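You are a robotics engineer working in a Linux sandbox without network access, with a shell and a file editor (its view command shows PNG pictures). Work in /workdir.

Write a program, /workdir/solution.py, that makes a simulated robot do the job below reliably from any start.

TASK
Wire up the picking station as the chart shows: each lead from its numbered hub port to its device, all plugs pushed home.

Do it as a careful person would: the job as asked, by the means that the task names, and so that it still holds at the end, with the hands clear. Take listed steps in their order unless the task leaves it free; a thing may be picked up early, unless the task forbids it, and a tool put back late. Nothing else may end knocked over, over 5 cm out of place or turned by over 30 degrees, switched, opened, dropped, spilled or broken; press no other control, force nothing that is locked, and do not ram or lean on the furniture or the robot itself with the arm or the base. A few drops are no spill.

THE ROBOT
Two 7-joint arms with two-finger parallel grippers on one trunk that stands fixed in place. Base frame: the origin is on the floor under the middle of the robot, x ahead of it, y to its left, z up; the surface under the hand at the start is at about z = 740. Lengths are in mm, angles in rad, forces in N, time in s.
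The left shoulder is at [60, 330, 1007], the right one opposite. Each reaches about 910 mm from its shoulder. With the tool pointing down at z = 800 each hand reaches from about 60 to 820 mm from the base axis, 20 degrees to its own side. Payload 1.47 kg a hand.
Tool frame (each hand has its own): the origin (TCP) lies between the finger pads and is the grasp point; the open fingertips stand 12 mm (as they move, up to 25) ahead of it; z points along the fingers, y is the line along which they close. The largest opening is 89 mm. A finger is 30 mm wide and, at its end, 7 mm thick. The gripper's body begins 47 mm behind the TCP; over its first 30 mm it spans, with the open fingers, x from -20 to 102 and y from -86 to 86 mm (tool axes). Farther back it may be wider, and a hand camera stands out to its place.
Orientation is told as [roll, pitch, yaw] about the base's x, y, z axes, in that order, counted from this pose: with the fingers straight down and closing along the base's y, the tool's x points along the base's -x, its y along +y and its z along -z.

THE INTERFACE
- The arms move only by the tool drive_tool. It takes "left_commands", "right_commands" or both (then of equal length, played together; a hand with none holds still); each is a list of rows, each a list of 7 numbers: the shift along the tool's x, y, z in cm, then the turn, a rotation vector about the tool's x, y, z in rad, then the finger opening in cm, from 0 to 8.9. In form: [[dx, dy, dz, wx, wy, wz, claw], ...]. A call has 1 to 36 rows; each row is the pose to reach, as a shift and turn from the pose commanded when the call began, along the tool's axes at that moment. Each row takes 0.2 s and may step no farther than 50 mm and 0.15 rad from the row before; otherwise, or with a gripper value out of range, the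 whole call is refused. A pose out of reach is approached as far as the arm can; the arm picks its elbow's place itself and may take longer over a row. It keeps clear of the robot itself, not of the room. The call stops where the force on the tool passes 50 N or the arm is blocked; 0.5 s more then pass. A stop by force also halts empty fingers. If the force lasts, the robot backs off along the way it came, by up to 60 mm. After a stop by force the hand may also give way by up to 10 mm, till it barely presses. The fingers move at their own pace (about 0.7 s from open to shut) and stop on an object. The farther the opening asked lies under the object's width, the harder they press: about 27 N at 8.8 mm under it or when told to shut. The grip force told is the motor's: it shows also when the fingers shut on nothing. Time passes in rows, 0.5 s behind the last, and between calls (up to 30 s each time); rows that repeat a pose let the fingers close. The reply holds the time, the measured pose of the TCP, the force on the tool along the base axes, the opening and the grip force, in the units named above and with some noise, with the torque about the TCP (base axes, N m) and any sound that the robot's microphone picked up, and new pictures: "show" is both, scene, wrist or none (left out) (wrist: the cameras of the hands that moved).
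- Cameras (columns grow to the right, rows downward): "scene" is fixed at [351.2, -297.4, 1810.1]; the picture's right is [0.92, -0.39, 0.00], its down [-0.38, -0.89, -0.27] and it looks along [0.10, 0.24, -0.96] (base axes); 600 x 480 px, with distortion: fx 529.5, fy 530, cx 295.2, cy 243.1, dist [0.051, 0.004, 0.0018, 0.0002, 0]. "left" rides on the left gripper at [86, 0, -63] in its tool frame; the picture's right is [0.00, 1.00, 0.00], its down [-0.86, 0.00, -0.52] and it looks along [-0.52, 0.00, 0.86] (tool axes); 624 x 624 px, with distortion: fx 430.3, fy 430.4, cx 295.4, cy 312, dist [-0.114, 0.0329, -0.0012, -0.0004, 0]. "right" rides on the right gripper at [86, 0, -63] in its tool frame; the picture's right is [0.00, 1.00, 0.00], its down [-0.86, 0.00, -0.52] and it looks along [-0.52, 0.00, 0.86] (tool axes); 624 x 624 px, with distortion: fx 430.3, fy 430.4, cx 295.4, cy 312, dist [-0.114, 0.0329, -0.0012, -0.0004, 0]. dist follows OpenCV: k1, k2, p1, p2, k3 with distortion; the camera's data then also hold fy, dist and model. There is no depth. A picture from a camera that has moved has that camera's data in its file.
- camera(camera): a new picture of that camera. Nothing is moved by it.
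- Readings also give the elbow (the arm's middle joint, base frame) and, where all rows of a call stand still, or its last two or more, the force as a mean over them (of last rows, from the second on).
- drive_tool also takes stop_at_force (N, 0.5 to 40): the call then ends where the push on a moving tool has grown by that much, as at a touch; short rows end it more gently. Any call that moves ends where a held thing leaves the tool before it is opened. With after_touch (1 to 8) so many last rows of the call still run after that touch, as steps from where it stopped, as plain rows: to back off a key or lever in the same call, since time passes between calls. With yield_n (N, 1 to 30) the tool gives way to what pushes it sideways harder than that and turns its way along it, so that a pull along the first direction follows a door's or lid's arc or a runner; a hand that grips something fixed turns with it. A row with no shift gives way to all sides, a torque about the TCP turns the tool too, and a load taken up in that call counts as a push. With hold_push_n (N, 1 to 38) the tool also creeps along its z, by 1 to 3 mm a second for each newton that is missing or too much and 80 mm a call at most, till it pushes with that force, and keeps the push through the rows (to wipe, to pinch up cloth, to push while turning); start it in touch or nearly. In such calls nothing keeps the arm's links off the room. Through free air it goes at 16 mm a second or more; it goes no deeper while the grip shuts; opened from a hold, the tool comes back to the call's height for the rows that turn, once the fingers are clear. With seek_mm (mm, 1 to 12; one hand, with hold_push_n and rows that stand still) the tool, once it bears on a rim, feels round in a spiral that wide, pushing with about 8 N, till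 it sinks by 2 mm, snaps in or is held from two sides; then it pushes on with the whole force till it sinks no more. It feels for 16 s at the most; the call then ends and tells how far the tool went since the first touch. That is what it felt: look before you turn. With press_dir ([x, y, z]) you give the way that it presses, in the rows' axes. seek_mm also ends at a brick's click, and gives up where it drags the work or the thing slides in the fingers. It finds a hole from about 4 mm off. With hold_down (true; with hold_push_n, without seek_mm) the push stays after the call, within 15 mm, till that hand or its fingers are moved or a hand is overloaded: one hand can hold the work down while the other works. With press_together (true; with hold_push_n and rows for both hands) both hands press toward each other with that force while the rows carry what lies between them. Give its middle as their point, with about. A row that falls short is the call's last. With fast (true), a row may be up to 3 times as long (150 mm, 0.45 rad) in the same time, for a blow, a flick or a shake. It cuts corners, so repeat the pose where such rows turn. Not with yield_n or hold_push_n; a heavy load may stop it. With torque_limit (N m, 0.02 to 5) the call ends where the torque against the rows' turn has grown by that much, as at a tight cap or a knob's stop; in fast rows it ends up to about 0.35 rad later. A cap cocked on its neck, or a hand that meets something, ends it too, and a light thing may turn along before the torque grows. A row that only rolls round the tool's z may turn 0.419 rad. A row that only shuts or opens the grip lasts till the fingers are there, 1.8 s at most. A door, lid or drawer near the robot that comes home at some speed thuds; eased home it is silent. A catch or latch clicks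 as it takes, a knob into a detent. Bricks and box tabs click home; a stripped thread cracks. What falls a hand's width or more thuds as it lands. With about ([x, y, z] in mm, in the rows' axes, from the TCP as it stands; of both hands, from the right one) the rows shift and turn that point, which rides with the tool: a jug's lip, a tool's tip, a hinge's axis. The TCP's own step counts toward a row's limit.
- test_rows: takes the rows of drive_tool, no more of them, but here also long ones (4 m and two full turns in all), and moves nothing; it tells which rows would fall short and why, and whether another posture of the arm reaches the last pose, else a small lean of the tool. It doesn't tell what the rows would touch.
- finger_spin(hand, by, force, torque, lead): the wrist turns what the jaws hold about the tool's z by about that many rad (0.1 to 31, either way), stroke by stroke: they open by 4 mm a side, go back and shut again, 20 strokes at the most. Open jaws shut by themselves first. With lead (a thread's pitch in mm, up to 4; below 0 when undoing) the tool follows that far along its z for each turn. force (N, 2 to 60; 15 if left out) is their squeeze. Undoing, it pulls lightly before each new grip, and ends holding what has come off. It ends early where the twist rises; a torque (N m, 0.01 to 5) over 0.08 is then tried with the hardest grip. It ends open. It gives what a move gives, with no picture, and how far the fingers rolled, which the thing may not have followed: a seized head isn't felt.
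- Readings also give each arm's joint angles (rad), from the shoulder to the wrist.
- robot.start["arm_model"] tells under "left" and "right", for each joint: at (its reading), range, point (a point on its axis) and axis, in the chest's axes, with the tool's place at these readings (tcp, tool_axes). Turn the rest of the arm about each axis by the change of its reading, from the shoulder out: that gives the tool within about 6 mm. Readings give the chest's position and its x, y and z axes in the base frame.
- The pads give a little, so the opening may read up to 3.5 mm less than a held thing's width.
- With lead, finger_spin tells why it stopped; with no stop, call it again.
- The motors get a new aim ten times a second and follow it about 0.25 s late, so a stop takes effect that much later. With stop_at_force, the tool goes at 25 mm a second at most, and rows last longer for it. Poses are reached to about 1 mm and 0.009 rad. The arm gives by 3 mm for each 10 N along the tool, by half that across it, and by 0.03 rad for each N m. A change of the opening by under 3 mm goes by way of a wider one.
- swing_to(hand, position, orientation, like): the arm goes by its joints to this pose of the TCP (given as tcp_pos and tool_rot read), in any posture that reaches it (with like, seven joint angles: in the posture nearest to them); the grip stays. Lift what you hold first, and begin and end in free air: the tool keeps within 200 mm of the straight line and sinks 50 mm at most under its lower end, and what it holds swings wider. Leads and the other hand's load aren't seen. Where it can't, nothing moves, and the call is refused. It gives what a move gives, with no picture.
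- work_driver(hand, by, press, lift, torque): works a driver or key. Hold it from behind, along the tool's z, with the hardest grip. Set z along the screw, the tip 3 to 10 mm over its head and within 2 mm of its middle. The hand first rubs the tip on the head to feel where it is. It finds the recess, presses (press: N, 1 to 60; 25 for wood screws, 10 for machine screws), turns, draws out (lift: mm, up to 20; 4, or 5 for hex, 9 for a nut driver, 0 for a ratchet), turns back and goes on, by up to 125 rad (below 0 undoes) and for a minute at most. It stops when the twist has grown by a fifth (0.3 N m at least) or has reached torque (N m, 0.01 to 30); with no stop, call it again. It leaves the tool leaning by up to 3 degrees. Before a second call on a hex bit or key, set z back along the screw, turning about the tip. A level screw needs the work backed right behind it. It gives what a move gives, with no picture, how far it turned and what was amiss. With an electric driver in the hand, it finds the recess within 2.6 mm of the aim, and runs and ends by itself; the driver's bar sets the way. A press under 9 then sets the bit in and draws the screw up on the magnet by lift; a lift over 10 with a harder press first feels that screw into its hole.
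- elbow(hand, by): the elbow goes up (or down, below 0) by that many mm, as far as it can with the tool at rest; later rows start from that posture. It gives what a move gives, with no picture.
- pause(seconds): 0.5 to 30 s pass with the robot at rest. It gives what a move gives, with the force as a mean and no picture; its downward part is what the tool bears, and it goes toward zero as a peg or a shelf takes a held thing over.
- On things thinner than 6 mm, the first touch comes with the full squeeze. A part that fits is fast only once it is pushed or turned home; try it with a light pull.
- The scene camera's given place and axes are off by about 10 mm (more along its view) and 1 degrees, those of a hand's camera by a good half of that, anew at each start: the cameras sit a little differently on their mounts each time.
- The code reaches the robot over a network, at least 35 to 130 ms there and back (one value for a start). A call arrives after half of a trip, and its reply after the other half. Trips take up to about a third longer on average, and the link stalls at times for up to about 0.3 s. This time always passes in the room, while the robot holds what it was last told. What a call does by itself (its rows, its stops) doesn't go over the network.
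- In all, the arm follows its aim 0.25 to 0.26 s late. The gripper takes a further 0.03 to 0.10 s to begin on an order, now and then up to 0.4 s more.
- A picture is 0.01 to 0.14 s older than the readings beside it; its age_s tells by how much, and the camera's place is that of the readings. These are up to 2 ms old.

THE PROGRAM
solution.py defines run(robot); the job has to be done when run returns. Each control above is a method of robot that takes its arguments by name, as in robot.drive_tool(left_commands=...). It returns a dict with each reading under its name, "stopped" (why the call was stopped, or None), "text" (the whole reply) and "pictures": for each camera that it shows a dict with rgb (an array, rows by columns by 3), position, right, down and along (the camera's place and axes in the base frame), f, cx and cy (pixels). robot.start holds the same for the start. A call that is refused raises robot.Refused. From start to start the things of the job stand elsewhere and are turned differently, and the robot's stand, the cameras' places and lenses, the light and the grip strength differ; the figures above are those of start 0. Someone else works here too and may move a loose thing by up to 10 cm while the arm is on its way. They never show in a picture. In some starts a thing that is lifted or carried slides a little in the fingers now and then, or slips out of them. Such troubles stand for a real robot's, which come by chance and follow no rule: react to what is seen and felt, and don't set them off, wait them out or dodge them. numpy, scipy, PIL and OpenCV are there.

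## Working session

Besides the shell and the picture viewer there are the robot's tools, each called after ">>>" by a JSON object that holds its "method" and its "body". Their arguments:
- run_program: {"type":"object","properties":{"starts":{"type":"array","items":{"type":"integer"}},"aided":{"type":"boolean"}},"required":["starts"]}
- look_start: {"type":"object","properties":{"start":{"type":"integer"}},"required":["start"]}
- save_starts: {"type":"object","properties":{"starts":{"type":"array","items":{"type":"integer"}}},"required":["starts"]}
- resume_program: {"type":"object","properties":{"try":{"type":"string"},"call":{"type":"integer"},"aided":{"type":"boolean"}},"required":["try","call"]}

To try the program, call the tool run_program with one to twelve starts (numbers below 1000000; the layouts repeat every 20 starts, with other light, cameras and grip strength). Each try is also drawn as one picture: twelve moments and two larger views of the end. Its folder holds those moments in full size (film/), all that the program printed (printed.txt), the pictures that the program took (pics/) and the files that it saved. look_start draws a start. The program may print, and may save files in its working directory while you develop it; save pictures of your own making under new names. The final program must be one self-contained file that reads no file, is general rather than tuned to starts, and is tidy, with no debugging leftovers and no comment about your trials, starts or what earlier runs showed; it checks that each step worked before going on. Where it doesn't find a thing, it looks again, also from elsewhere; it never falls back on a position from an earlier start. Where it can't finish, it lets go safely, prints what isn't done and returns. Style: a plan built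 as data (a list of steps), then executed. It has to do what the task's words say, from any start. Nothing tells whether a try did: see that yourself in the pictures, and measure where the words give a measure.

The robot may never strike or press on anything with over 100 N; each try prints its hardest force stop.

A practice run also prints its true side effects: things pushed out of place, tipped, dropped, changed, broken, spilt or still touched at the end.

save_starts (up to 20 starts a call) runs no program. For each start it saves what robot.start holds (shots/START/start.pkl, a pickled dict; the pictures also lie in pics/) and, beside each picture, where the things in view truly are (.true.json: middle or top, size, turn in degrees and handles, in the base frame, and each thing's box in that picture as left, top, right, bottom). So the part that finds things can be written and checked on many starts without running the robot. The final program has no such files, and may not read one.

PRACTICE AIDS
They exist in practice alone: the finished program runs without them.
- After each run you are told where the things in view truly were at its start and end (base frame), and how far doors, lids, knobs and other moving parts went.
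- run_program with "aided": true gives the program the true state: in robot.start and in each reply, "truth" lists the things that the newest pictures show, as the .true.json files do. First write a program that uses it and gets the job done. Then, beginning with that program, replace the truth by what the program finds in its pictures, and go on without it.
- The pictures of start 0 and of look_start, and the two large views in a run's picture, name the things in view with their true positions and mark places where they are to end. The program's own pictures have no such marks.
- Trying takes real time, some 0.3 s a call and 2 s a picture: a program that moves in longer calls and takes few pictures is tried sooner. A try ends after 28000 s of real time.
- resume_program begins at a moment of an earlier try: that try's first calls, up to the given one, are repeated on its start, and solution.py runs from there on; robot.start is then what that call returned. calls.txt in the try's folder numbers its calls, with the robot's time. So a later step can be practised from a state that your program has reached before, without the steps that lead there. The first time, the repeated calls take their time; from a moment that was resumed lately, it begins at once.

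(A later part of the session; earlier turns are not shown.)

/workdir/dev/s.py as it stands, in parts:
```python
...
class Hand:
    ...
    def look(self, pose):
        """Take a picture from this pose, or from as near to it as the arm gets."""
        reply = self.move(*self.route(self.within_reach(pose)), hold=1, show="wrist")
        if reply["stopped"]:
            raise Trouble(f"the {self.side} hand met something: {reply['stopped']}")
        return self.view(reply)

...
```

```bash
cd /workdir/dev; cat p2_see.py
```

```text
# ---------------------------------------------------------------- pictures

class View:
    """A hand camera's picture, with the error of the camera's mount taken out."""

    def __init__(self, picture, mount=np.zeros(6)):
        self.picture = picture
        self.rgb = picture["rgb"]
        axes = np.stack([picture["right"], picture["down"], picture["along"]], 1)
        self.eye = picture["position"] + axes @ mount[:3]
        self.axes = axes @ Rotation.from_rotvec(mount[3:]).as_matrix()
        self.focal = np.array([picture["f"], picture.get("fy", picture["f"])])
        self.centre = np.array([picture["cx"], picture["cy"]])
        self.lens = np.asarray(picture.get("dist", np.zeros(5)), float)
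        self.labels = None
        self.distances = {}

    def distort(self, x, y):
        k1, k2, p1, p2, k3 = self.lens
        r2 = x * x + y * y
        radial = 1 + r2 * (k1 + r2 * (k2 + r2 * k3))
        return np.stack([x * radial + 2 * p1 * x * y + p2 * (r2 + 2 * x * x),
                         y * radial + 2 * p2 * x * y + p1 * (r2 + 2 * y * y)], -1)

    def project(self, points):
        """Pixel (column, row) and mm per pixel of each point."""
        local = (points - self.eye) @ self.axes
        depth = np.maximum(local[..., 2], 1.0)
        pixels = self.distort(local[..., 0] / depth, local[..., 1] / depth) * self.focal + self.centre
        return pixels, depth / self.focal[0]

    def rays(self, pixels):
        seen = (np.asarray(pixels, float) - self.centre) / self.focal
        flat = seen.copy()
        for _ in range(8):
            flat += seen - self.distort(flat[..., 0], flat[..., 1])
        return np.concatenate([flat, np.ones_like(flat[..., :1])], -1) @ self.axes.T

    def on_level(self, pixels, z):
        rays = self.rays(pixels)
        return self.eye + rays * (z - self.eye[2]) / np.minimum(rays[..., 2:], -1e-3)

    def label_at(self, pixels):
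        rows, columns = self.labels.shape
        column, row = np.rint(pixels[..., 0]), np.rint(pixels[..., 1])
        inside = (column >= 0) & (column < columns) & (row >= 0) & (row < rows)
        found = self.labels[np.clip(row, 0, rows - 1).astype(int), np.clip(column, 0, columns - 1).astype(int)]
        return np.where(inside, found, HIDDEN)

    def shows_other_lead(self, points, colour):
        labels = self.label_at(self.project(points)[0])
        return (labels > HIDDEN) & (labels != LABEL[colour])

    def hull(self, points):
        """A mask of the pixels that the points' convex hull covers."""
        mask = np.zeros(self.rgb.shape[:2], np.uint8)
        pixels = np.clip(self.project(points)[0], -2000, 2000)
        cv2.fillConvexPoly(mask, cv2.convexHull(np.rint(pixels).astype(np.int32)), 1)
        return mask > 0

    def classify(self, station):
        """Label each pixel as bare table, a lead's colour, or hidden by something else."""
        rows, columns = self.rgb.shape[:2]
        rgb = cv2.GaussianBlur(self.rgb.astype(np.float32), (0, 0), 0.7)
        grid = np.stack(np.meshgrid(np.arange(1.5, columns, 4), np.arange(1.5, rows, 4)), -1)
        ground = self.on_level(grid, station.table + BODY[2])
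        ahead = station.in_front(ground)
        bench = (ahead > 0) & (np.linalg.norm(ground - station.pose[:3], axis=-1) < 800)
        bench &= ~station.hides(ground, self.eye)
        small = cv2.resize(rgb, bench.shape[::-1], interpolation=cv2.INTER_AREA)
        sample = small[bench & (ahead < BENCH_DEPTH)]
        if len(sample) < 200:
            sample = small.reshape(-1, 3)
        grey = np.median(sample[sample.mean(1) > 0.55 * np.percentile(sample.mean(1), 80)], 0)

        rgb /= grey
        hue, saturation, value = cv2.split(cv2.cvtColor(rgb, cv2.COLOR_RGB2HSV))
        bench = cv2.resize(bench.astype(np.uint8), (columns, rows), interpolation=cv2.INTER_NEAREST) > 0
        neutral = bench & (saturation < 0.22) & (value > 0.4)
        brightness = rgb.mean(-1)
        relative = brightness / table_brightness(brightness, neutral)
        self.labels = np.where(bench & (value > 0.4) & (saturation < 0.3), BARE, HIDDEN).astype(np.uint8)
        self.labels[neutral & (relative > 1.2)] = LABEL["white"]
        for colour, (first, last, least) in HUES.items():
            own = ((hue - first) % 360 < last - first) & (saturation > least) & (value > 0.33)
            if colour == "blue":  # the hub is a duller blue
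                own &= bench | (saturation > 0.5)
            self.labels[own] = LABEL[colour]
        return self

    def hide(self, points, colour):
        self.labels[self.hull(points) & (self.labels == LABEL[colour])] = HIDDEN
        self.distances.pop(colour, None)

    def probe(self, points, colour):
        """How far outside this colour's patches each point appears (mm), and the label there."""
        if colour not in self.distances:
            own = (self.labels == LABEL[colour]).astype(np.uint8)
            outside = cv2.distanceTransform(1 - own, cv2.DIST_L2, 5)
            inside = cv2.distanceTransform(own, cv2.DIST_L2, 5)
            signed = np.where(own > 0, 0.5 - inside, np.minimum(outside, 200) - 0.5)
            self.distances[colour] = cv2.GaussianBlur(signed.astype(np.float32), (0, 0), 0.8)
        pixels, scale = self.project(points)
        distance = ndimage.map_coordinates(
            self.distances[colour], [pixels[..., 1], pixels[..., 0]], order=1, mode="nearest")
        return distance * scale, self.label_at(pixels)


def table_brightness(brightness, neutral):
    """The bare table's brightness around each pixel, with the white lead left out."""
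    size = (brightness.shape[1] // 4, brightness.shape[0] // 4)
    small = cv2.resize(brightness, size, interpolation=cv2.INTER_AREA)
    usable = cv2.resize(neutral.astype(np.float32), size, interpolation=cv2.INTER_AREA) > 0.99
    level = np.ones_like(small)
    for sigma in (20, 10, 7):
        weight = (usable & (small < 1.17 * level)).astype(np.float32)
        level = (cv2.GaussianBlur(small * weight, (0, 0), sigma) + 0.01 * level) / (
            cv2.GaussianBlur(weight, (0, 0), sigma) + 0.01)
    window = np.ones((23, 23), np.uint8)
    darkest = cv2.erode(np.where(usable, small, 9).astype(np.float32), window)
    level = np.maximum(level, cv2.dilate(np.where(darkest < 9, darkest, 0).astype(np.float32), window))
    return cv2.resize(level, brightness.shape[::-1], interpolation=cv2.INTER_LINEAR)


# ---------------------------------------------------------------- finding the station

def dark_holes(rgb):
    """The middle pixels of the dark spots that a light plate surrounds."""
    grey = cv2.GaussianBlur(rgb.astype(np.float32).mean(2), (0, 0), 0.6)
    rows, columns = grey.shape
    found = []
    for threshold in (22, 30, 40, 52, 66, 82, 100, 120, 145):
        count, blobs, stats, centres = cv2.connectedComponentsWithStats((grey < threshold).astype(np.uint8))
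        for i in range(1, count):
            x, y, w, h, area = stats[i]
            compact = area >= max(3, 0.5 * w * h) and max(w, h) <= min(70, 3.8 * min(w, h))
            if not compact or min(x, y, columns - x - w, rows - y - h) < 8:
                continue
            if any(np.hypot(*(centres[i] - other)) < max(w, h) / 2 + 1 for other in found):
                continue
            window = np.s_[y - 8:y + h + 8, x - 8:x + w + 8]
            patch, blob = grey[window], blobs[window] == i
            away = cv2.distanceTransform((~blob).astype(np.uint8), cv2.DIST_L2, 3)
            rim = min(6.0, max(2.5, 0.25 * min(w, h) + 1.5))
            ring = patch[(away > rim) & (away <= rim + 1.5)]
            dark, light = np.percentile(patch[blob], 20), np.median(ring)
            if np.percentile(ring, 5) < 0.8 * light or light < max(1.8 * dark, dark + 25):
                continue
            weight = np.clip(2 * (light - patch) / (light - dark) - 0.5, 0, 1) * (away <= rim)
            found.append(np.array(ndimage.center_of_mass(weight))[::-1] + [x - 8, y - 8])
    return np.reshape(found, (-1, 2))


def recognise_station(view):
    """Match the row of sockets in a picture from afar: (sockets matched, station)."""
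    points = view.on_level(dark_holes(view.rgb), TABLE_LEVEL + SOCKET_HEIGHT)[:, :2]
    points = points[np.linalg.norm(points - view.eye[:2], axis=1) < 900]
    lefts = np.array(list(SOCKETS.values()), float)
    best, station = 0.0, None
        length = np.linalg.norm(a - b)
        if length < 130 or a[1] - b[1] < 0.8 * length:
            continue
        for i, j in zip(*np.nonzero(np.abs((lefts[:, None] - lefts) / length - 1) < 0.06)):
            leftward = (a - b) / (lefts[i] - lefts[j])
            middle = a - lefts[i] * leftward
            gaps = np.linalg.norm((middle + lefts[:, None] * leftward)[:, None] - points, axis=-1).min(1)
            score = np.maximum(1 - (gaps / 7) ** 2, 0).sum()
            if score > best:
                best = score
                station = Station(*middle, TABLE_LEVEL, np.arctan2(-leftward[0], leftward[1]))
    return best, station


def match_holes(view, pixels, station, within):
    """Pairs of a socket's index and the pixel of its hole."""
    rays = view.rays(pixels)
    ahead = (station.pose[:3] - view.eye) @ station.inward / np.maximum(rays @ station.inward, 1e-3)
    points = view.eye + rays * ahead[:, None]
    pairs = []
    for index, hole in enumerate(station.holes()):
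        gaps = np.linalg.norm(points - hole, axis=1)
        if len(gaps) and gaps.min() < within:
            pairs.append((index, pixels[gaps.argmin()]))
    return pairs


def adjust(station, mounts, sightings, leeway, wobble=0.0):
    """Fit the station's place on the table and both cameras' mounts to the holes seen.

    A sighting is (side, picture, pairs); leeway is that of the table's level, and
    wobble that of each picture's pose, as a share of a mount's.
    Returns the station, the mounts and the usual error in pixels.
    """
    sides = list(mounts)
    slack = np.array([6, 6, 6, 0.012, 0.012, 0.012])
    noise = 0.1 if wobble else 0.5  # pixels

    def unpack(x):
        shifts = x[4:].reshape(-1, 6) * slack
        return Station(*x[:4]), dict(zip(sides, shifts)), shifts[len(sides):] * wobble

    def errors(x):
        fitted, fitted_mounts, wobbles = unpack(x)
        holes = fitted.holes()
        return np.concatenate([
            (View(picture, fitted_mounts[side] + shift).project(holes[[i for i, _ in pairs]])[0]
             - [pixel for _, pixel in pairs]).ravel()
            for (side, picture, pairs), shift in itertools.zip_longest(sightings, wobbles, fillvalue=0)])

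    def residuals(x):
        return np.r_[errors(x) / noise, x[4:], (x[2] - station.table) / leeway]

    x = np.concatenate([station.pose[[0, 1, 2, 5]], *(mounts[side] / slack for side in sides),
                        np.zeros(6 * len(sightings) if wobble else 0)])
    for loss in ("soft_l1", "cauchy"):
        x = least_squares(residuals, x, loss=loss, f_scale=2, x_scale="jac", max_nfev=30).x
    return (*unpack(x)[:2], np.median(np.abs(errors(x))))


# ---------------------------------------------------------------- finding plugs

def body_edges():
    """Points along the body's twelve edges, with the normals of the two faces at each."""
    points, first, second = [], [], []
    unit = np.eye(3)
    for along, count in enumerate((7, 5, 3)):
        b, c = [axis for axis in range(3) if axis != along]
        for sign_b, sign_c, t in itertools.product((-1, 1), (-1, 1), np.linspace(-0.85, 0.85, count)):
            points.append((t * unit[along] + sign_b * unit[b] + sign_c * unit[c]) * (BODY - ROUNDING))
            first.append(sign_b * unit[b])
            second.append(sign_c * unit[c])
    return np.array(points), np.array(first), np.array(second)


EDGE_POINTS, EDGE_FIRST, EDGE_SECOND = body_edges()
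BOOT_AXIS = lattice([-16.0, -18.0, -20.0, -22.0, -23.5, -27.0], [0], [0])
BOOT_RADII = np.array([3.3, 3.05, 2.8, 2.55, 2.35, 2.0])
CORE_POINTS = np.r_[lattice([-11, -4, 4, 11], [-4.5, 0, 4.5], [5.5]), BOOT_AXIS]
BODY_CORNERS = lattice((-1, 1), (-1, 1), (-1, 1)) * BODY


def outline(poses, view, colour):
    """For plugs at these poses: points on the outline in the plug's frame, and which of them show."""
    rotations = turn(poses[:, 3:])
    eyes = np.einsum("ni,nij->nj", view.eye - poses[:, :3], rotations)[:, None]
    sight = eyes - EDGE_POINTS
    a, b = (sight * EDGE_FIRST).sum(-1), (sight * EDGE_SECOND).sum(-1)
    if colour == "white":  # only the faces that look upward are brighter than the table
        a, b = (np.where(rotations[:, 2] @ normals.T > 0.5, facing, np.minimum(facing, -0.7 * np.abs(other)))
                for normals, facing, other in ((EDGE_FIRST, a, b), (EDGE_SECOND, b, a)))
    outward = np.abs(b)[..., None] * EDGE_FIRST + np.abs(a)[..., None] * EDGE_SECOND
    outward /= np.hypot(a, b)[..., None] + 1e-9
    body = EDGE_POINTS + ROUNDING * outward
    length, width, height = TIPS[colour]
    tip = np.array([BODY[0] + length + 0.5, width / 2 + 0.7, height / 2 + 0.7])
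    body_shows = ((a * b < 0)
                  & ~crosses_box(body, sight, np.array([-50, -4.2, -4.2]), np.array([-BODY[0], 4.2, 4.2]), -1, 1)
                  & ~crosses_box(body, sight, np.array([BODY[0], -tip[1], -tip[2]]), tip))
    across = np.cross([1, 0, 0], eyes)
    across /= np.linalg.norm(across, axis=-1, keepdims=True)
    boot = np.concatenate([BOOT_AXIS + sign * BOOT_RADII[:, None] * across for sign in (-1, 1)], 1)
    boot_shows = ~crosses_box(boot, eyes - boot, -BODY - 0.7, BODY + 0.7, -1, 1)
    return np.concatenate([body, boot], 1), np.concatenate([body_shows, boot_shows], 1)


def place_all(poses, points):
    return poses[:, None, :3] + points @ turn(poses[:, 3:]).transpose(0, 2, 1)


def misfit(poses, views, colour, limit=2.0):
    """From 0, where a plug at the pose explains the pictures, to 1."""
    poses = np.atleast_2d(poses)
    total = np.zeros(len(poses))
    for view in views:
        points, shows = outline(poses, view, colour)
        distance, label = view.probe(place_all(poses, points), colour)
        covered = (label != BARE) & (label != LABEL[colour])
        edge = np.minimum(np.abs(distance) / limit, np.where(covered, 0.55, np.where(distance < 0, 0.8, 1)))
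        label = view.probe(place_all(poses, CORE_POINTS), colour)[1]
        core = np.where(label == LABEL[colour], 0, np.where(label == BARE, 1, 0.55))
        total += 0.7 * (edge * shows).sum(1) / np.maximum(shows.sum(1), 1) + 0.3 * core.mean(1)
    return total / len(views)


def refine(pose, views, colour, spread, frame=np.zeros(6)):
    """Pull the plug's outline onto the colour's edges. pose is in frame; spread is each number's leeway."""
    spread = np.asarray(spread, float)
    steps = np.r_[np.zeros((1, 6)), np.diag([0.2, 0.2, 0.2, 0.02, 0.015, 0.015])]
    start = np.array(pose, float)
    change = np.zeros(6)  # in units of spread
    for scale in (3.0, 3.0, 2.0, 2.0, 1.5, 1.2, 1.0, 0.8, 0.8, 0.8):
        tried = start + change * spread + steps
        rotations = turn(frame[3:]) @ turn(tried[:, 3:])
        tried = np.c_[place(frame, tried[:, :3]), Rotation.from_matrix(rotations).as_euler("xyz")]
        normal, gradient = np.eye(6), change.copy()
        for view in views:
            points, shows = outline(tried[:1], view, colour)
            distance, label = view.probe(place_all(tried, points[shows]), colour)
            usable = (label[0] == BARE) | (label[0] == LABEL[colour]) | (distance[0] < 0.5 * scale)
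            weight = usable / (1 + (distance[0] / scale) ** 2) ** 2 / 0.6 ** 2
            slope = (distance[1:] - distance[0]) * (spread / np.diag(steps[1:]))[:, None]
            normal += (slope * weight) @ slope.T
            gradient += (slope * weight) @ distance[0]
        change -= np.linalg.solve(normal, gradient)
    return start + change * spread


FLAT = (20, 20, 0, 0, 0, 1.0)  # leeway of a plug that lies flat on the table
LOOSE = (20, 20, 6, 0.25, 0.15, 1.0)
DOUBTFUL = 0.33  # misfit


@dataclass
class Plug:
    colour: str
    pose: np.ndarray
    misfit: float

    def gap(self, point):
        return np.linalg.norm(self.pose[:2] - point[:2])

    def to_the_left(self, point):
        return unplace(self.pose * [1, 1, 1, 0, 0, 1], point[:3])[1]


def distinct(fits, worst):
    """The best two fits that are not of the same plug."""
    plugs = []
    for plug in sorted(fits, key=lambda fit: fit.misfit):
        if plug.misfit < worst and all(plug.gap(other.pose) > 13.5 for other in plugs):
            plugs.append(plug)
    return plugs[:2]


def find_plugs(view, colour, station, near=None, within=np.inf):
    """Up to two plugs of this colour that lie on the table, the best match first."""
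    level = station.table + BODY[2]
    own = view.labels == LABEL[colour]
    solid = own | ((view.labels > HIDDEN) & (view.labels != LABEL["white"]))
    thickness = cv2.distanceTransform(solid.astype(np.uint8), cv2.DIST_L2, 5)
    rows, columns = np.nonzero(own & (thickness > 2.5))
    centres = view.on_level(np.c_[columns, rows], level)
    local = station.local(centres)
    thickness = thickness[rows, columns] * view.project(centres)[1]
    keep = ((thickness > 4.6) & (thickness < 22) & (local[:, 0] < -6) & (local[:, 0] > -BENCH_DEPTH - 60)
            & (np.abs(local[:, 1]) < 650))
    if near is not None:
        keep &= np.linalg.norm(centres[:, :2] - near[:2], axis=1) < within
    spots = np.unique(np.rint(centres[keep, :2] / 3), axis=0) * 3
    if not len(spots):
        return []
    spots = spots[::len(spots) // 400 + 1]
    headings = np.arange(24) * np.pi / 12
    poses = np.zeros((len(spots) * len(headings), 6))
    poses[:, :2], poses[:, 2], poses[:, 5] = np.repeat(spots, len(headings), 0), level, np.tile(headings, len(spots))
    rough = misfit(poses, [view], colour, limit=4.0)

    fits = []
    while len(fits) < 8 and rough.min() < 0.6:
        start = poses[rough.argmin()]
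        pose = refine(start, [view], colour, FLAT)
        fits.append(Plug(colour, pose, misfit(pose, [view], colour)[0]))
        alike = (np.linalg.norm(poses[:, :2] - start[:2], axis=1) < 9) & (np.abs(wrap(poses[:, 5] - start[5])) < 1)
        rough[alike] = 1
    return distinct(fits, 0.5)


def twins_beside(plug, view, station):
    """The lead's other plug, if it lies so near that the stiff cable takes it along with this one."""
    return [twin for twin in find_plugs(view, plug.colour, station)
            if 13.5 < twin.gap(plug.pose) < 120 and twin.misfit < DOUBTFUL]


def measure_plug(plug, views, station):
    """Fit a plug to several pictures: flat on the table, unless a tilted pose is clearly better."""
    flat = np.r_[plug.pose[:2], station.table + BODY[2], 0, 0, plug.pose[5]]
    flat = refine(flat, views, plug.colour, FLAT)
    best = Plug(plug.colour, flat, misfit(flat, views, plug.colour)[0])
    bar = best.misfit - 0.04
    if best.misfit < 0.13:
        return best
    for up, roll in ((0, 0), (2, -0.6), (2, 0.6), (2, np.pi / 2), (9, 0), (20, 0)):
        pose = refine(flat + [0, 0, up, roll, 0, 0], views, plug.colour, LOOSE)
        sunk = station.table - (place(pose, BODY_CORNERS)[:, 2].min() + 0.5)
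        pose = lifted(pose, max(sunk, 0))
        pose[3] = wrap(2 * pose[3]) / 2
        score = misfit(pose, views, plug.colour)[0]
        if score < bar:
            best, bar = Plug(plug.colour, pose, score), score
    return best


def measure_plugs(views, colour, station, near):
    """The plugs of this colour near a place, as all the close views show them."""
    guesses = sorted((guess for view in views for guess in find_plugs(view, colour, station, near, 70)),
                     key=lambda guess: guess.misfit)
    fits = []
    for guess in guesses:
        if not any(guess.gap(fit.pose) < 4 and abs(wrap(guess.pose[5] - fit.pose[5])) < 0.3 for fit in fits):
            fits.append(measure_plug(guess, views, station))
    return distinct(fits, 0.42)


def sticks_out(view, colour, seat):
    """How far a plug stands out from its seat, going by its rear edge; None if it does not show there."""
    outs = np.arange(-3, 12, 0.25)
    rear = lattice(-BODY[0] - outs, np.arange(-12, 13), [BODY[2] - 0.4])

    def width(ahead):
        labels = view.label_at(view.project(place(seat, rear + [ahead, 0, 0]))[0])
        return (labels == LABEL[colour]).reshape(len(outs), -1).sum(1)

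    drop = np.mean([width(step) - width(-step) for step in (0.25, 0.75, 1.5, 3)], 0)
    return outs[drop.argmax()] if drop.max() > 5 else None


# ---------------------------------------------------------------- following cables

STRIDE = 4.0
BENDS = np.array([-0.5, -0.28, -0.12, 0, 0.12, 0.28, 0.5])  # from one stride to the next


def follow_cable(view, plug, other_end, station):
    """A point for each mm from the plug's front to that of the other end, as if all lay on the table; or None."""
    axis = lattice(np.arange(BODY[0], BOOT_END - 3, -1), [0], [0])
    first, last = (view.on_level(view.project(place(pose, axis))[0], station.table + CABLE_RADIUS)
                   for pose in (plug.pose, other_end))
    paths, headings, costs = first[None, -1:], plug.pose[5:] + np.pi, np.zeros(1)
    least, best = 50.0, None
    for length in np.arange(STRIDE, 1.3 * CABLE_LENGTH, STRIDE):
        parents = np.repeat(np.arange(len(costs)), len(BENDS))
        headings = (headings[:, None] + BENDS).ravel()
        points = paths[parents, -1] + STRIDE * np.c_[np.cos(headings), np.sin(headings), 0 * headings]
        distance, label = view.probe(points, plug.colour)
        astray = np.minimum(np.interp(distance, [-2, -0.1, 1, 4], [0, 0.15, 1.5, 4]), np.where(label == BARE, 4, 1.5))
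        costs = (costs[:, None] + 3 * BENDS ** 2).ravel() + astray
        order = costs.argsort()
        cells = np.rint(np.c_[points[:, :2] / 1.5, wrap(headings) / 0.25])[order]
        kept = order[np.sort(np.unique(cells, axis=0, return_index=True)[1])[:300]]
        paths = np.concatenate([paths[parents[kept]], points[kept, None]], 1)
        headings, costs = headings[kept], costs[kept]
        there = np.linalg.norm(paths[:, -1] - last[-1], axis=1) < 5
        totals = np.where(there, costs + abs(length - CABLE_LENGTH) / 4, np.inf)
        if totals.min() < least:
            least, best = totals.min(), np.r_[paths[totals.argmin()], last[-1:]]
    follow_cable.cost = least  # DEV
    if best is None:
        return None
    return np.concatenate([first[:-1], *np.linspace(best[:-1], best[1:], 4, endpoint=False, axis=1), last[::-1]])


def passes_under(view, cable, colour, station):
    """How many mm along the cable it goes under the finished lead of this colour, each time that it does."""
    covered = (view.label_at(view.project(cable)[0]) == LABEL[colour]) & (station.beside_loop(colour, cable) < 1.3)
    runs = ndimage.find_objects(ndimage.label(ndimage.binary_closing(covered, np.ones(4)))[0])
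    return [(run.start + run.stop) // 2 for run, in runs if run.stop - run.start > 1]
```

```bash
cd /workdir/dev; cat lg.sh; cat tr.py; ls /workdir/runs | tail -12; bash lg.sh 023_start105 220 | sed -n 1,200p | grep -v "^  close\|^  overview\|^  room\|inspect {" | cut -c1-200 | head -150
```

```text
#!/bin/bash
# compact log
grep -v "heard .* snap" /workdir/runs/$1*/printed.txt | awk '!(($1=="grip") && $0==p){print} {p=$0}' | sed -E 's/ \[[-0-9., e]+, [-0-9., e]+\]$//; s/stopped in row 3 \((left|right) hand\): //; s/; the commanded pose.*//; s/r0.00p0.00//g; s/, 6.5\]/]/g; s/  +/ /g; s/hand out of reach, approached as far as the arm can: //' | cut -c1-${2:-190}
"""tr.py RUN first last : trace lines;  pic(run,n) gives the picture of call n"""
import sys,json,glob,os,numpy as np
from PIL import Image
def rundir(r): return sorted(glob.glob(f'/workdir/runs/{r}*'))[0]
def trace(r): return [json.loads(l) for l in open(rundir(r)+'/trace.txt')]
def files(r):
    T=[t for t in trace(r) if t['name']=='camera' or t['opt'].get('show') in('wrist',)]
    F=[f for f in sorted(glob.glob(rundir(r)+'/pics/*.png'),key=lambda f:int(os.path.basename(f).split('_')[0])) if not os.path.basename(f).startswith('000') and 'scene' not in f]
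    F=F[len(F)-len(T):] if len(F)>len(T) else F
    return {t['n']:f for t,f in zip(T,F)}
def pic(f):
    j=json.load(open(f[:-4]+'.json'))
    j={k:(np.array(v) if isinstance(v,list) else v) for k,v in j.items()}
    j['rgb']=np.array(Image.open(f).convert('RGB'));return j
def states(r): return [json.loads(l) for l in open(rundir(r)+'/states.txt')]
if __name__=='__main__':
    if sys.argv[1]=='pics':
        F=files(sys.argv[2]);ns=[int(a) for a in sys.argv[4:]];size=int(sys.argv[3])
        import mont
        ns=[min(F,key=lambda k:abs(k-n)) for n in ns]
        mont.mont([Image.open(F[n]).convert('RGB').rotate(180).resize((size,size),Image.LANCZOS) for n in ns],'/workdir/v/a.png',min(len(ns),max(1,1900//size)),ns)
    else:
      for t in trace(sys.argv[1]):
        if int(sys.argv[2])<=t['n']<=int(sys.argv[3]): print(t['n'],t['side'][0],t['rows'],t['t'],t.get('tcp_pos'),t.get('tool_rot'),'F',t.get('force'),'T',t.get('wrist_torque'),'w',t.get('width'),'el',t.get('elbow'),{k:v for k,v in t['opt'].items() if v!='none'},(t['stopped'] or '')[:60])
021_start110
022_start110
023_start101
023_start104
023_start105
023_start109
023_start111
023_start112
023_start114
023_start116
023_start117
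023_start118
== measure_station () call 0 t 0.0
station 4.998938475387785
station 2.5089774288498017
 swing right [ 380.9 -509.3 1079.3 -0.01 0. -3.15] [ 0.51 -0.57 -0.76 2.07 -0.38 1.51 -0.14]
station 8.99728162424019
 swing left [ 377.7 515.6 1079.5 -0. -0. 3.14] [ 0.95 -0.9 -0.91 2.03 -0.68 1.73 0.14]
calibration [543.7 -53.01 739.81 0. 0. 1.68] 0.04 [ 2.04 1.91 8.87 -0.25 3.7 -0.93] [ -3.34 -0.91 -16.29 0.68 5.82 13.67]
calibration [545.52 -50.77 738.87 0. 0. 2.86] 0.34 [ 4.21 -1.12 11.33 -11.43 1.15 -8.1 ] [ -1.58 -1.88 -12.63 -6.14 9.65 14.23]
calibration [545.52 -50.77 738.87 0. 0. 2.86] 0.34 [ 4.21 -1.12 11.33 -11.43 1.16 -8.1 ] [ -1.58 -1.88 -12.63 -6.14 9.65 14.23]
 table 739.8 [0.7 0.3 0.1] [ 465.3 -149.8 764.8 0. 0. -1.57]
calibration [545.6 -50.35 739.75 0. 0. -0.41] 0.03 [ 4.27 -0.95 11.21 -14.42 4.57 -2.16] [ -1.03 -0.72 -14.66 -2.01 7.27 14.45]
== make_room ('yellow',) call 30 t 75.1
 room #31 gr[-200.6, -52.1]h-100m0.18 gr[-231.9, -53.4]h-92m0.21 wh[-209.3, -190.5]h103m0.16 wh[-251.7, -201.8]h103m0.17
== wire ('yellow', ('HUB 6', 'SIGNAL LAMP')) call 31 t 81.0
 overview #32 ye[-29.9, -255.1]h96m0.18 ye[-73.7, -259.5]h98m0.19
 close #35 ye[-30.1, -255.1]h95m0.12 ye[-73.9, -259.5]h96m0.13
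 grip SIGNAL LAMP right ends (4, 19.2) 50 [ 492.25 -303.48 767.73 0. 0.17 -3.05] 1.43 5.43 False
 gripped [-0.25 0.08 0.57 0. -0.01 -0. ] 28.0 [-0.39 -0.08 -0.02]
 overview #48 ye[-80.6, -250.3]h100m0.18 ye[-127.2, -267.3]h112m0.18
 close #51 ye[-80.3, -250.7]h99m0.11 ye[-126.6, -267.5]h110m0.13
 grip SIGNAL LAMP right sides (-6.5, 0) 27.0 [ 466.96 -311.38 769.71 0. 0.17 -1.41] 1.61 2.97 True
 gripped [ 0.44 -0.32 -0.01 0. 0. -0. ] 17.4 [-0.15 0.01 1.54]
 pushed [-0.52 0.24 0.3 0. -0.01 -0. ] [-0.9 -0.7 0.6] snap True
 overview #66 ye[-127.4, -277.1]h82m0.19
 close #69 ye[-127.2, -277.4]h81m0.12
 grip HUB 6 right sides (-6.5, 0) 27.0 [ 417.21 -334.3 767.25 0. 0. -1.73] 0.94 2.35 True
 gripped [-0.31 0.3 0.65 0. 0. 0. ] 17.2 [ 0.14 0. -0.11]
 pushed [-0.79 0.4 -0.1 -0.01 -0.01 0. ] [-2.7 1.8 0.3] snap True
== wire ('white', ('FORCE SENSOR',)) call 81 t 184.1
 overview #82 wh[-209.7, -190.0]h102m0.15 wh[-252.5, -201.3]h102m0.21
 close #85 wh[-251.9, -201.4]h104m0.07 wh[-209.5, -190.0]h105m0.08
 grip FORCE SENSOR right sides (-6.5, 0) 27.0 [ 337.65 -247.03 767.25 0. 0. -1.31] 0.71 2.03 True
 gripped [ 0.65 -0.17 -0.55 0. 0. -0.01] 17.2 [ 0.07 0.11 -0.03]
 pushed [ 0.15 1.06 0.1 0.01 -0. -0. ] [-0.5 -0.3 -0.2] snap True
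== make_room ('orange',) call 97 t 223.0
 room #98 gr[-200.6, -50.8]h-99m0.16 gr[-232.1, -52.5]h-93m0.20 wh[-252.0, -201.6]h102m0.17 wh[-208.8, -68.3]h-1m0.49
== wire ('orange', ('HUB 5', 'WRIST CAMERA')) call 98 t 225.0
 overview #101 or[-48.1, 86.0]h61m0.13 or[-86.1, 107.6]h62m0.14
 close #104 or[-46.8, 86.2]h61m0.11 or[-85.2, 107.6]h62m0.14
 grip WRIST CAMERA right sides (-6.5, 0) 27.0 [489.03 28.71 771.25 0.2 0.17 -2.08] 2.62 3.96 True
 gripped [ 0.47 0.39 -0.45 0.01 -0. 0. ] 17.8 [ 0.09 -0.15 0.25]
 pushed [-3.5 0.77 -0.19 0.01 -0. -0. ] [ 5. 0.1 -2.2] None True
 sought [-0.1 1.37 1.61 0.02 -0.07 -0.01] [-9.29 -0.43 2.53] snap it sank and bears again, or is held from two sides
 overview #121 or[-85.7, 102.6]h72m0.13
 close #124 or[-84.8, 102.7]h72m0.10
 grip HUB 5 right sides (-6.5, 0) 27.0 [458.81 46.16 767.25 0. 0. -1.88] 1.57 3.04 True
 gripped [ 0.49 -0.26 1.15 -0. 0.01 0. ] 17.4 [ 0.23 -0.08 0.48]
 pushed [-1.77 0.48 -0. 0. -0.01 0. ] [-1.8 1.5 0. ] snap True
== make_room ('white',) call 139 t 330.6
 room #140 gr[-200.6, -50.5]h-99m0.16 gr[-231.9, -52.8]h-92m0.21
== wire ('white', ('HUB 4', 'FORCE SENSOR')) call 140 t 332.3
 overview #141 wh[-252.0, -201.6]h104m0.18
 close #144 wh[-252.0, -201.7]h105m0.06
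 grip HUB 4 right sides (-6.5, 0) 27.0 [ 295.16 -258.4 767.25 0. 0. -1.31] 1.07 2.61 True
 gripped [-0.66 -0.2 0.25 -0. 0. 0. ] 17.1 [-0.11 -0.18 0.04]
 pushed [-0.27 0.97 0.1 0.01 -0. 0. ] [-3.3 0.3 0.5] snap True
== wire ('blue', ('BIN CAMERA',)) call 160 t 377.6
 overview #162 bl[-185.2, 162.5]h-100m0.14 bl[-228.0, 167.9]h-104m0.14
 close #165 bl[-185.1, 163.9]h-97m0.12 bl[-228.0, 169.1]h-101m0.13
 followed 165 {'red': [178]} 18.3
 grip BIN CAMERA left sides (-6.5, 0) 27.0 [361.41 119.8 767.25 0. 0. 1.45] 0.97 2.29 True
 gripped [ 0.19 0.5 -0.15 0. -0.01 -0. ] 16.8 [-0.07 0. -0.02]
 pushed [-0.63 0.94 -0.1 0.01 -0. 0. ] [-2.8 -0.1 0.5] snap True
== make_room ('red',) call 177 t 422.9
 room #178 bl[-227.9, 168.1]h-103m0.16 gr[-234.2, -55.2]h-91m0.14 gr[-202.9, -54.5]h-98m0.16
== wire ('red', ('HUB 1', 'GRIPPER DRIVE')) call 178 t 424.8
 overview #179 re[-88.8, 268.8]h-61m0.20 re[-110.2, 270.8]h-84m0.20
 close #182 re[-88.6, 269.9]h-61m0.15 re[-110.5, 272.2]h-84m0.16
 followed 182 {'blue': [129, 333]} 15.7
 grip GRIPPER DRIVE left sides (17, 0) 23 [467.46 200.98 769.71 0. 0.17 -1.06] 29.1 33.1 False
red lead: the fingers did not get down beside the plug
 swing left [ 380.9 511.2 1077.9 0. 0. 3.14] [ 0.67 -0.67 -0.84 2.06 -0.48 1.56 -0.05]
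 overview #192 re[-109.3, 270.8]h-85m0.21 re[-87.7, 269.8]h-62m0.22
 close #195 re[-88.0, 271.2]h-61m0.15 re[-109.7, 272.3]h-85m0.18
 followed 195 {'blue': [127, 340]} 15.6
 grip GRIPPER DRIVE left sides (17, 0) 23 [467.86 202.14 769.71 0. 0.17 -1.07] 37.46 42.95 False
red lead: the fingers did not get down beside the plug
 overview #203 re[-107.7, 270.7]h-85m0.21 re[-86.4, 271.2]h-62m0.21
 close #206 re[-86.9, 272.6]h-62m0.15 re[-108.6, 272.4]h-85m0.16
 followed 206 {'blue': [124, 340]} 15.9
 grip GRIPPER DRIVE left sides (17, 0) 23 [468.8 203.55 769.71 0. 0.17 -1.07] 47.94 54.89 False
red lead: the fingers did not get down beside the plug
 swing left [ 378.5 508.3 1078.7 0. 0. 3.14] [ 0.52 -0.59 -0.76 2.08 -0.39 1.52 -0.13]
 overview #216 re[-84.2, 273.2]h-61m0.16 re[-106.9, 270.8]h-86m0.19
 close #219 re[-84.4, 274.3]h-61m0.14 re[-107.2, 272.7]h-85m0.17
 followed 219 {'blue': [120, 337]} 15.7
 grip HUB 1 left boot (-31, 0) 12 [431.43 248.6 769.79 -0.2 -0.17 1.65] 45.0 49.0 False
 gripped [-0.33 0. -1.29 0. 0. -0. ] 7.6 [0.28 0.14 0.62]
 lay aside at [-127.24 262.7 6.5 ] 4.794456517194292 0
 overview #236 re[-80.4, 274.7]h-59m0.11 re[-112.5, 264.4]h-88m0.15
 close #239 re[-80.8, 275.9]h-58m0.11 re[-112.8, 265.6]h-86m0.11
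 followed 239 {'blue': [124, 340]} 15.9
 grip GRIPPER DRIVE left boot (-31, 0) 12 [452.09 253.89 767.64 0.2 0. 2.13] 3.45 7.45 False
 gripped [ 0.61 0.91 -0.74 0. 0. -0. ] 7.7 [ 0.14 -0.13 0.35]
 lay aside at [-150.77 305.92 6.5 ] -0.0004122333144835435 0
 overview #254 re[-125.2, 280.7]h-17m0.09 re[-89.4, 268.7]h-62m0.14
 close #257 re[-124.9, 280.9]h-17m0.11 re[-89.0, 269.1]h-62m0.15
 followed 257 {'blue': [129, 322]} 17.9
 grip HUB 1 left sides (-6.5, 0) 27.0 [414.65 232.29 767.25 0. 0. 2.84] 1.21 2.77 True
 gripped [ 0.05 -0.09 0.45 0. -0. -0. ] 17.1 [0.07 0.07 0.43]
 pushed [-0.62 0.53 -0.2 -0.01 -0.01 0. ] [-0.5 1.7 -0.4] snap True
 overview #270 re[-27.4, 176.9]h-52m0.12
 close #273 re[-27.1, 178.8, 8.2]r0.04p0.14h-52m0.09
 followed 273 {'blue': [148, 181, 201]} 24.1
 grip GRIPPER DRIVE right boot (-31, 0) 12 [496.14 150.07 771.27 0.2 -0.03 -0.9 ] 22.6 28.1 False
 gripped [-1.84 2.33 1.63 0. 0. 0. ] 0.2 [-1.17 -0.8 5.03]
red lead: the fingers shut to 0 mm, not on the plug's boot
 overview #287 re[-25.3, 178.0]h-55m0.10
 close #290 re[-25.5, 179.3]h-55m0.11
 followed 290 {'blue': [170, 189, 221]} 20.9
no hand gets at the red plug
== wire ('red', ('HUB 1', 'GRIPPER DRIVE')) call 291 t 661.9
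 overview #292 re[-25.5, 178.3]h-55m0.11
 close #295 re[-25.7, 179.3]h-55m0.09
 followed 295 {'blue': [149, 181, 199]} 19.8
no hand gets at the red plug
 swing left [ 378.1 508.8 1078.9 -0. -0. 3.15] [-2.38 0.75 2.28 2.06 -0.55 1.61 0.03]
== make_room ('blue',) call 297 t 677.9
 room #298 re[-25.3, 177.9]h-56m0.12 gr[-234.4, -55.0]h-92m0.14 gr[-202.7, -53.8]h-99m0.15
 close #301 re[-25.6, 179.1]h-55m0.10
no hand gets at the red plug
== make_room ('blue',) call 302 t 689.4
 room #303 re[-25.2, 178.2]h-56m0.12 gr[-202.7, -53.6]h-98m0.13 gr[-234.0, -54.1]h-91m0.15
 close #306 re[-25.6, 179.2]h-55m0.09
no hand gets at the red plug
== wire ('blue', ('HUB 2', 'BIN CAMERA')) call 307 t 701.3
 overview #308 bl[-228.0, 168.6]h-102m0.14
 close #311 bl[-227.9, 170.0]h-100m0.12
 followed 312 {} 18.3
 grip HUB 2 left sides (-6.5, 0) 27.0 [318.95 125.48 767.25 0. 0. 1.39] 0.85 2.48 True
 gripped [ 0.15 1.32 -0.55 0. 0. -0. ] 16.9 [-0.12 0.05 -0.2 ]
 pushed [-0.9 0.9 0.1 -0. -0. 0. ] [-0.6 0.2 -0.3] snap True
== make_room ('green',) call 325 t 750.3
 room #326 re[-7.9, 171.2]h-70m0.27
 close #329 re[-9.3, 171.6, 8.8]r-1.56p0.03h-75m0.18
 grip GRIPPER DRIVE left ends (4, -19.2) 50 [511.56 110.92 770.56 0.05 0.32 -2.87] 392.87 392.87 False
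 gripped [-1.36 -0.92 0.64 0. -0. -0.01] 0.0 [-1.62 0.71 3.29]
red lead: the fingers shut to 0 mm, not on the plug's ends
 room #341 re[-6.7, 168.1]h-76m0.25 re[-5.4, 185.9]h-102m0.50
 close #344 re[-7.9, 168.2, 8.6]r1.57p0.04h-80m0.14
 grip GRIPPER DRIVE left ends (4, -19.2) 50 [512.13 109.69 770.22 -0.04 -0.32 0.17] 335.16 335.16 False
 gripped [ 0.77 0.81 1.48 -0.01 -0. 0. ] 28.0 [-0.65 1.67 3.36]
 heard 353 pop
 room #358 re[-73.7, 99.5]h-42m0.22 re[-21.4, 167.0]h-75m0.35
 close #361 re[-73.6, 99.8]h-41m0.17
 grip GRIPPER DRIVE left boot (-31, 0) 12 [445.89 66.15 767.64 -0.2 0. 2.42] 14.29 14.29 False
red lead: the fingers did not get down beside the plug
 room #368 re[-65.5, 98.3]h-40m0.09 re[-19.7, 166.8]h-76m0.34
 close #371 re[-65.6, 98.7]h-39m0.18
 grip GRIPPER DRIVE left sides (-6.5, 0) 27.0 [472.16 54.28 767.73 0. 0.17 2.45] 19.04 19.19 False
```

```bash
cd /workdir/dev; python3 tr.py 023_start105 466 482; python3 tr.py pics 023_start105 620 179 270 292
```

```text
466 l 2 1062.8 [429.1, 95.5, 787.2] [0.0, 0.17, 2.559] F [0.3, 0.9, 0.0] T [0.0, -0.01, 0.01] w 26.7 el [169.9, 325.9, 1283.6] {} 
467 l 5 1064.3 [430.0, 92.6, 768.0] [0.0, 0.168, 2.559] F [0.9, 0.3, 0.4] T [0.0, -0.01, 0.01] w 26.7 el [192.1, 321.9, 1275.6] {'stop_at_force': 6} 
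468 l 2 1065.2 [433.5, 93.8, 767.7] [-0.003, 0.176, 2.566] F [-0.4, 1.1, -0.6] T [0.02, 0.01, 0.0] w 26.7 el [192.1, 321.9, 1275.6] {'stop_at_force': 4} 
469 l 2 1066.4 [433.5, 93.8, 767.7] [-0.003, 0.176, 2.566] F [0.3, -0.3, 0.3] T [0.0, 0.0, 0.06] w 17.2 el [192.1, 321.9, 1275.6] {} 
470 l 17 1072.3 [383.3, 157.7, 795.0] [-0.002, 0.178, 2.564] F [1.5, -1.1, 0.3] T [0.03, -0.03, 0.0] w 17.2 el [81.4, 295.2, 1302.6] {'stop_at_force': 6} stopped in row 9 (left hand): the force on the tool changed 
471 l 5 1074.0 [383.1, 156.7, 776.5] [-0.007, 0.187, 2.559] F [3.1, -1.2, 0.8] T [-0.02, -0.06, -0.06] w 17.2 el [109.0, 306.3, 1298.1] {'stop_at_force': 3} stopped in row 5 (left hand): the force on the tool changed 
472 l 5 1075.6 [393.0, 154.2, 776.3] [0.0, 0.173, 2.567] F [-0.1, -0.2, -1.5] T [-0.02, -0.01, -0.03] w 17.2 el [122.3, 311.9, 1298.5] {'stop_at_force': 4} 
473 l 2 1076.7 [393.0, 154.1, 776.3] [0.0, 0.173, 2.567] F [-0.1, -0.7, -0.6] T [-0.01, 0.01, 0.02] w 26.9 el [122.3, 311.9, 1298.5] {} 
474 l 2 1080.2 [392.2, 152.9, 841.6] [0.0, 0.178, 2.564] F [1.8, -1.2, -1.2] T [-0.03, -0.01, -0.06] w 26.9 el [35.0, 286.6, 1298.0] {'stop_at_force': 4} stopped in row 2 (left hand): the force on the tool changed 
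475 l 1 1081.6 [394.0, 153.3, 853.8] [0.0, 0.189, 2.56] F [4.7, -2.2, -2.4] T [-0.09, -0.05, -0.1] w 26.5 el [18.2, 284.8, 1299.7] {'stop_at_force': 4} stopped in row 1 (left hand): the force on the tool changed 
476 l 6 1083.3 [403.6, 148.3, 853.5] [0.003, 0.178, 2.562] F [0.3, 0.6, -0.2] T [0.0, -0.02, -0.01] w 26.6 el [35.7, 285.0, 1302.0] {'stop_at_force': 4} 
477 l 11 1084.5 [407.9, 195.3, 891.3] [0.0, 0.185, 2.646] F [0.5, 0.1, -0.2] T [0.05, -0.02, -0.03] w 26.6 el [-5.2, 280.9, 1293.5] {} stopped in row 4 (left hand): the force on the tool passed i
478 l 3 1085.6 [410.4, 194.3, 999.6] [-0.001, 0.187, 2.647] F [0.2, 0.3, 0.1] T [-0.04, -0.01, -0.02] w 26.6 el [-47.8, 273.7, 1278.9] {} 
479 l 0 1087.7 [379.5, 508.9, 1079.8] [-0.002, 0.0, 3.141] F [0.6, -0.4, 0.1] T [-0.02, -0.04, 0.0] w 26.6 el [7.3, 298.2, 1297.2] {'hand': 'left', 'position': [380.0, 510.0, 1080.0], 'orientation': [0.0, 0.0, -3.141592653589793], 'like': [-0.51, -0.38, 0.0, 2.09, 0.0, 1.43, -0.51]} 
480 l 11 1091.2 [475.6, 153.3, 999.3] [-0.002, 0.0, -3.142] F [-0.1, 0.4, -0.4] T [0.0, 0.01, 0.0] w 87.8 el [83.6, 303.2, 1300.1] {'show': 'wrist'} 
481 l 6 1093.1 [370.5, 96.0, 857.6] [0.002, -0.004, 2.64] F [0.5, 0.3, -0.8] T [-0.01, 0.02, -0.02] w 26.9 el [66.8, 296.8, 1304.6] {'show': 'wrist'} 
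482 l 4 1095.2 [340.7, 177.4, 855.0] [-0.002, 0.005, 2.643] F [-0.3, 0.3, 0.6] T [0.03, -0.04, 0.0] w 26.9 el [-11.5, 296.7, 1293.7] {'show': 'wrist'} 
```

View /workdir/v/a.png

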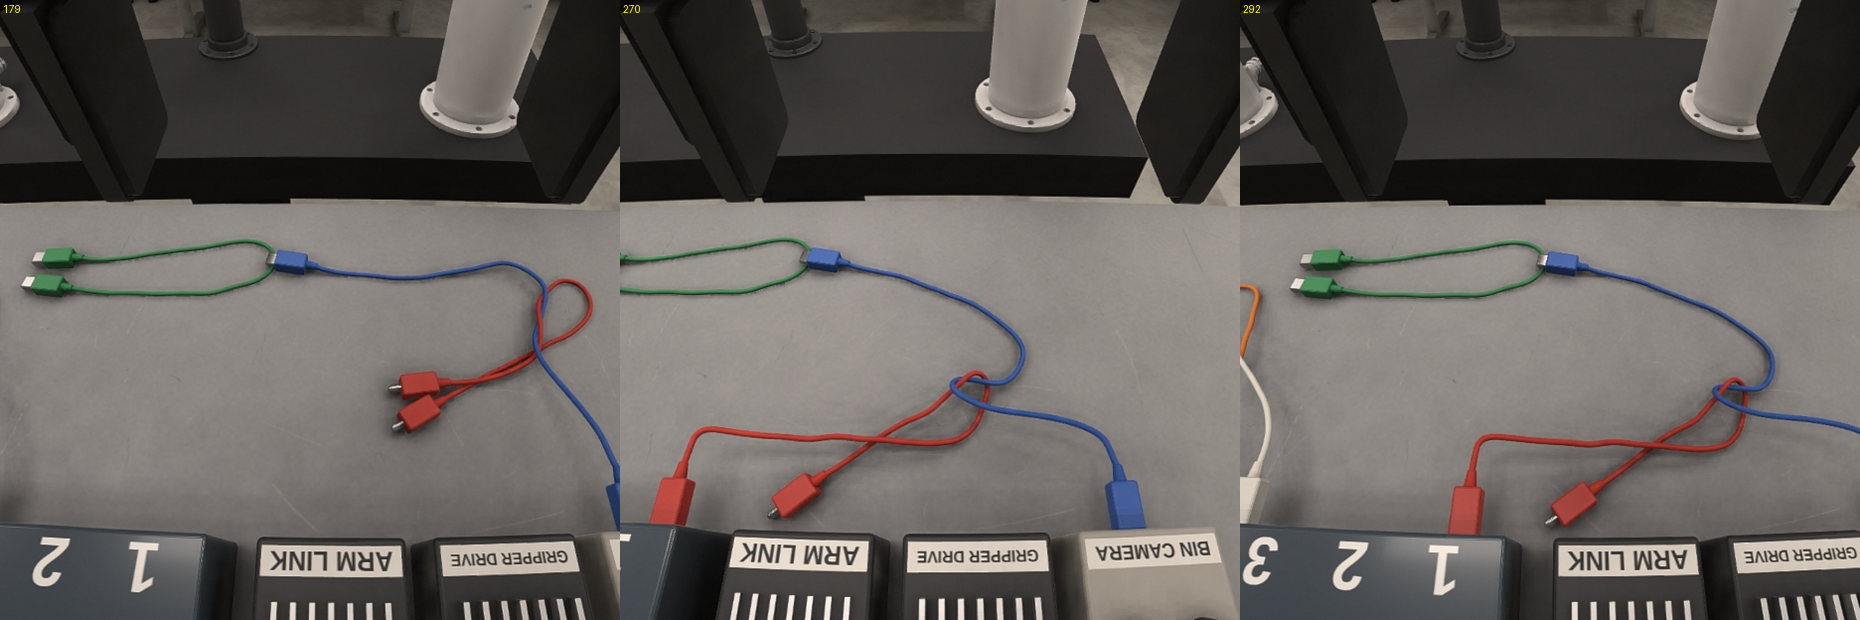

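```bash
cd /workdir/dev; grep "^==" /workdir/runs/023_start105/printed.txt | tail -22; bash lg.sh 023_start105 220 | awk '/call 4[0-9][0-9] t/{f=1} f' | head -40; cat > exp2.py <<'EOF'
def experiment(job):
    h = job.hands[0]
    h.opening = 27
    job.robot.camera(camera="left")
    job.robot.camera(camera="scene")
    r = job.hands[1]
    print(h.pose, h.force)
    # look from the side with the right hand
    r.look(np.array([400, -40, 900, 0.9, 0, -np.pi/2*1.0]) * [1,1,1,0,1,1] + [0,0,0,0,-0.6,np.pi])
EOF
```

```text
== wire ('blue', ('BIN CAMERA',)) call 160 t 377.6
== make_room ('red',) call 177 t 422.9
== wire ('red', ('HUB 1', 'GRIPPER DRIVE')) call 178 t 424.8
== wire ('red', ('HUB 1', 'GRIPPER DRIVE')) call 291 t 661.9
== make_room ('blue',) call 297 t 677.9
== make_room ('blue',) call 302 t 689.4
== wire ('blue', ('HUB 2', 'BIN CAMERA')) call 307 t 701.3
== make_room ('green',) call 325 t 750.3
== wire ('green', ('HUB 3', 'ARM LINK')) call 383 t 870.2
== inspect () call 427 t 995.4
== wire ('blue', ('BIN CAMERA',)) call 457 t 1047.8
== make_room ('red',) call 457 t 1047.8
== wire ('red', ('HUB 1', 'GRIPPER DRIVE')) call 497 t 1122.0
== make_room ('blue',) call 528 t 1190.9
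== wire ('blue', ('HUB 2', 'BIN CAMERA')) call 529 t 1192.6
== inspect () call 548 t 1243.5
== make_room ('green',) call 567 t 1279.4
== wire ('green', ('HUB 3', 'ARM LINK')) call 569 t 1285.3
== inspect () call 591 t 1344.7
== inspect () call 596 t 1358.2
== park () call 596 t 1358.2
== end () call 597 t 1361.0
== inspect () call 427 t 995.4
 inspect {'BIN CAMERA': np.float64(1.5), 'ARM LINK': np.float64(2.25)} 429
 pressed again ARM LINK True [ 1.72 0.2 1.55 -0. -0. -0. ] [-0.5 0.1 1. ]
 inspect {'HUB 1': None, 'HUB 2': None, 'HUB 3': np.float64(1.25)} 439
 pressed again HUB 1 False [ 1.71 -1.1 0.65 0. -0. -0.01] [0.09 0.1 0.16]
 pressed again HUB 2 False [-1.37 1.5 -0.35 0. 0. -0.01] [0.15 0.16 0.05]
 inspect {'HUB 6': np.float64(-0.5), 'HUB 5': np.float64(-0.25), 'HUB 4': np.float64(-0.25)} 456
 inspect {'SIGNAL LAMP': np.float64(-1.25), 'FORCE SENSOR': np.float64(-0.5), 'WRIST CAMERA': np.float64(-0.75)} 457
== wire ('blue', ('BIN CAMERA',)) call 457 t 1047.8
== make_room ('red',) call 457 t 1047.8
 room #459 bl[-115.9, 145.5]h-35m0.15
 close #462 bl[-116.5, 146.5]h-33m0.11
 grip HUB 2 left sides (8, 0) 27.0 [432.72 93.76 767.73 0. 0.17 2.56] 2.08 2.08 False
 gripped [ 0.78 0.04 -0.03 -0. 0.01 0. ] 17.2 [-0.03 -0.06 -0.09]
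 lay aside at [-246.61 306.44 6.5 ] 5.702612287793666 0
blue lead: the left hand did not get to [303.25 253.41 792.88 0. 0.18 2.56]: stopped in row 9 (left hand): the force on the tool changed by as much as was asked
 give way [ 3.1 -1.2 0.8]
 give way [ 4.7 -2.2 -2.4]
 heard 477 pop, thud
 swing left [407.9 195.3 891.3 0. 0.18 2.65] [-0.24 -0.41 0.62 2.65 0.42 0.68 -0.45]
 room #480 bl[-158.3, 199.9]h-29m0.19
 close #483 re[-228.4, 182.0]h-73m0.15 bl[-158.9, 200.7]h-31m0.12
 grip HUB 2 left sides (8, 0) 27.0 [393.62 146.26 767.25 0. 0. 2.6 ] 1.52 1.52 False
 gripped [-0.22 0.64 0.35 -0. -0. 0. ] 17.3 [ 0.01 0.1 -0.06]
 lay aside at [-248.93 270.71 6.5 ] 5.738515488353421 0
 room #497 bl[-282.6, 240.1]h-79m0.20
== wire ('red', ('HUB 1', 'GRIPPER DRIVE')) call 497 t 1122.0
 overview #498 re[-64.3, 241.2]h-53m0.09 re[-229.5, 182.4]h-71m0.20
 close #501 re[-64.7, 242.1]h-52m0.11
 followed 501 {} 20.2
 grip GRIPPER DRIVE left sides (-6.5, 0) 27.0 [474.78 199.76 767.73 0. 0.17 2.23] 1.47 2.81 True
 gripped [ 0.32 0.14 -0.33 0. 0. 0.01] 17.1 [ 0.41 -0.04 0.49]
 pushed [-0.42 0.6 -0. 0. -0. 0. ] [-0.9 0.5 0.1] snap True
 overview #514 re[-224.9, 188.6]h-71m0.15
 close #517 re[-224.6, 189.7]h-71m0.11 bl[-286.0, 234.3]h-84m0.14
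 followed 517 {} 40.0
 grip HUB 1 left sides (-6.5, 0) 27.0 [318.95 145.38 770.05 0. 0. 1.91] 0.95 2.5 True
 gripped [-1.05 0.32 0.75 0. 0. -0. ] 17.0 [0. 0.06 0.18]
 pushed [ 0.1 0.66 0.2 -0.01 -0.01 -0. ] [-2.1 1.9 2.8] snap True
== make_room ('blue',) call 528 t 1190.9
```

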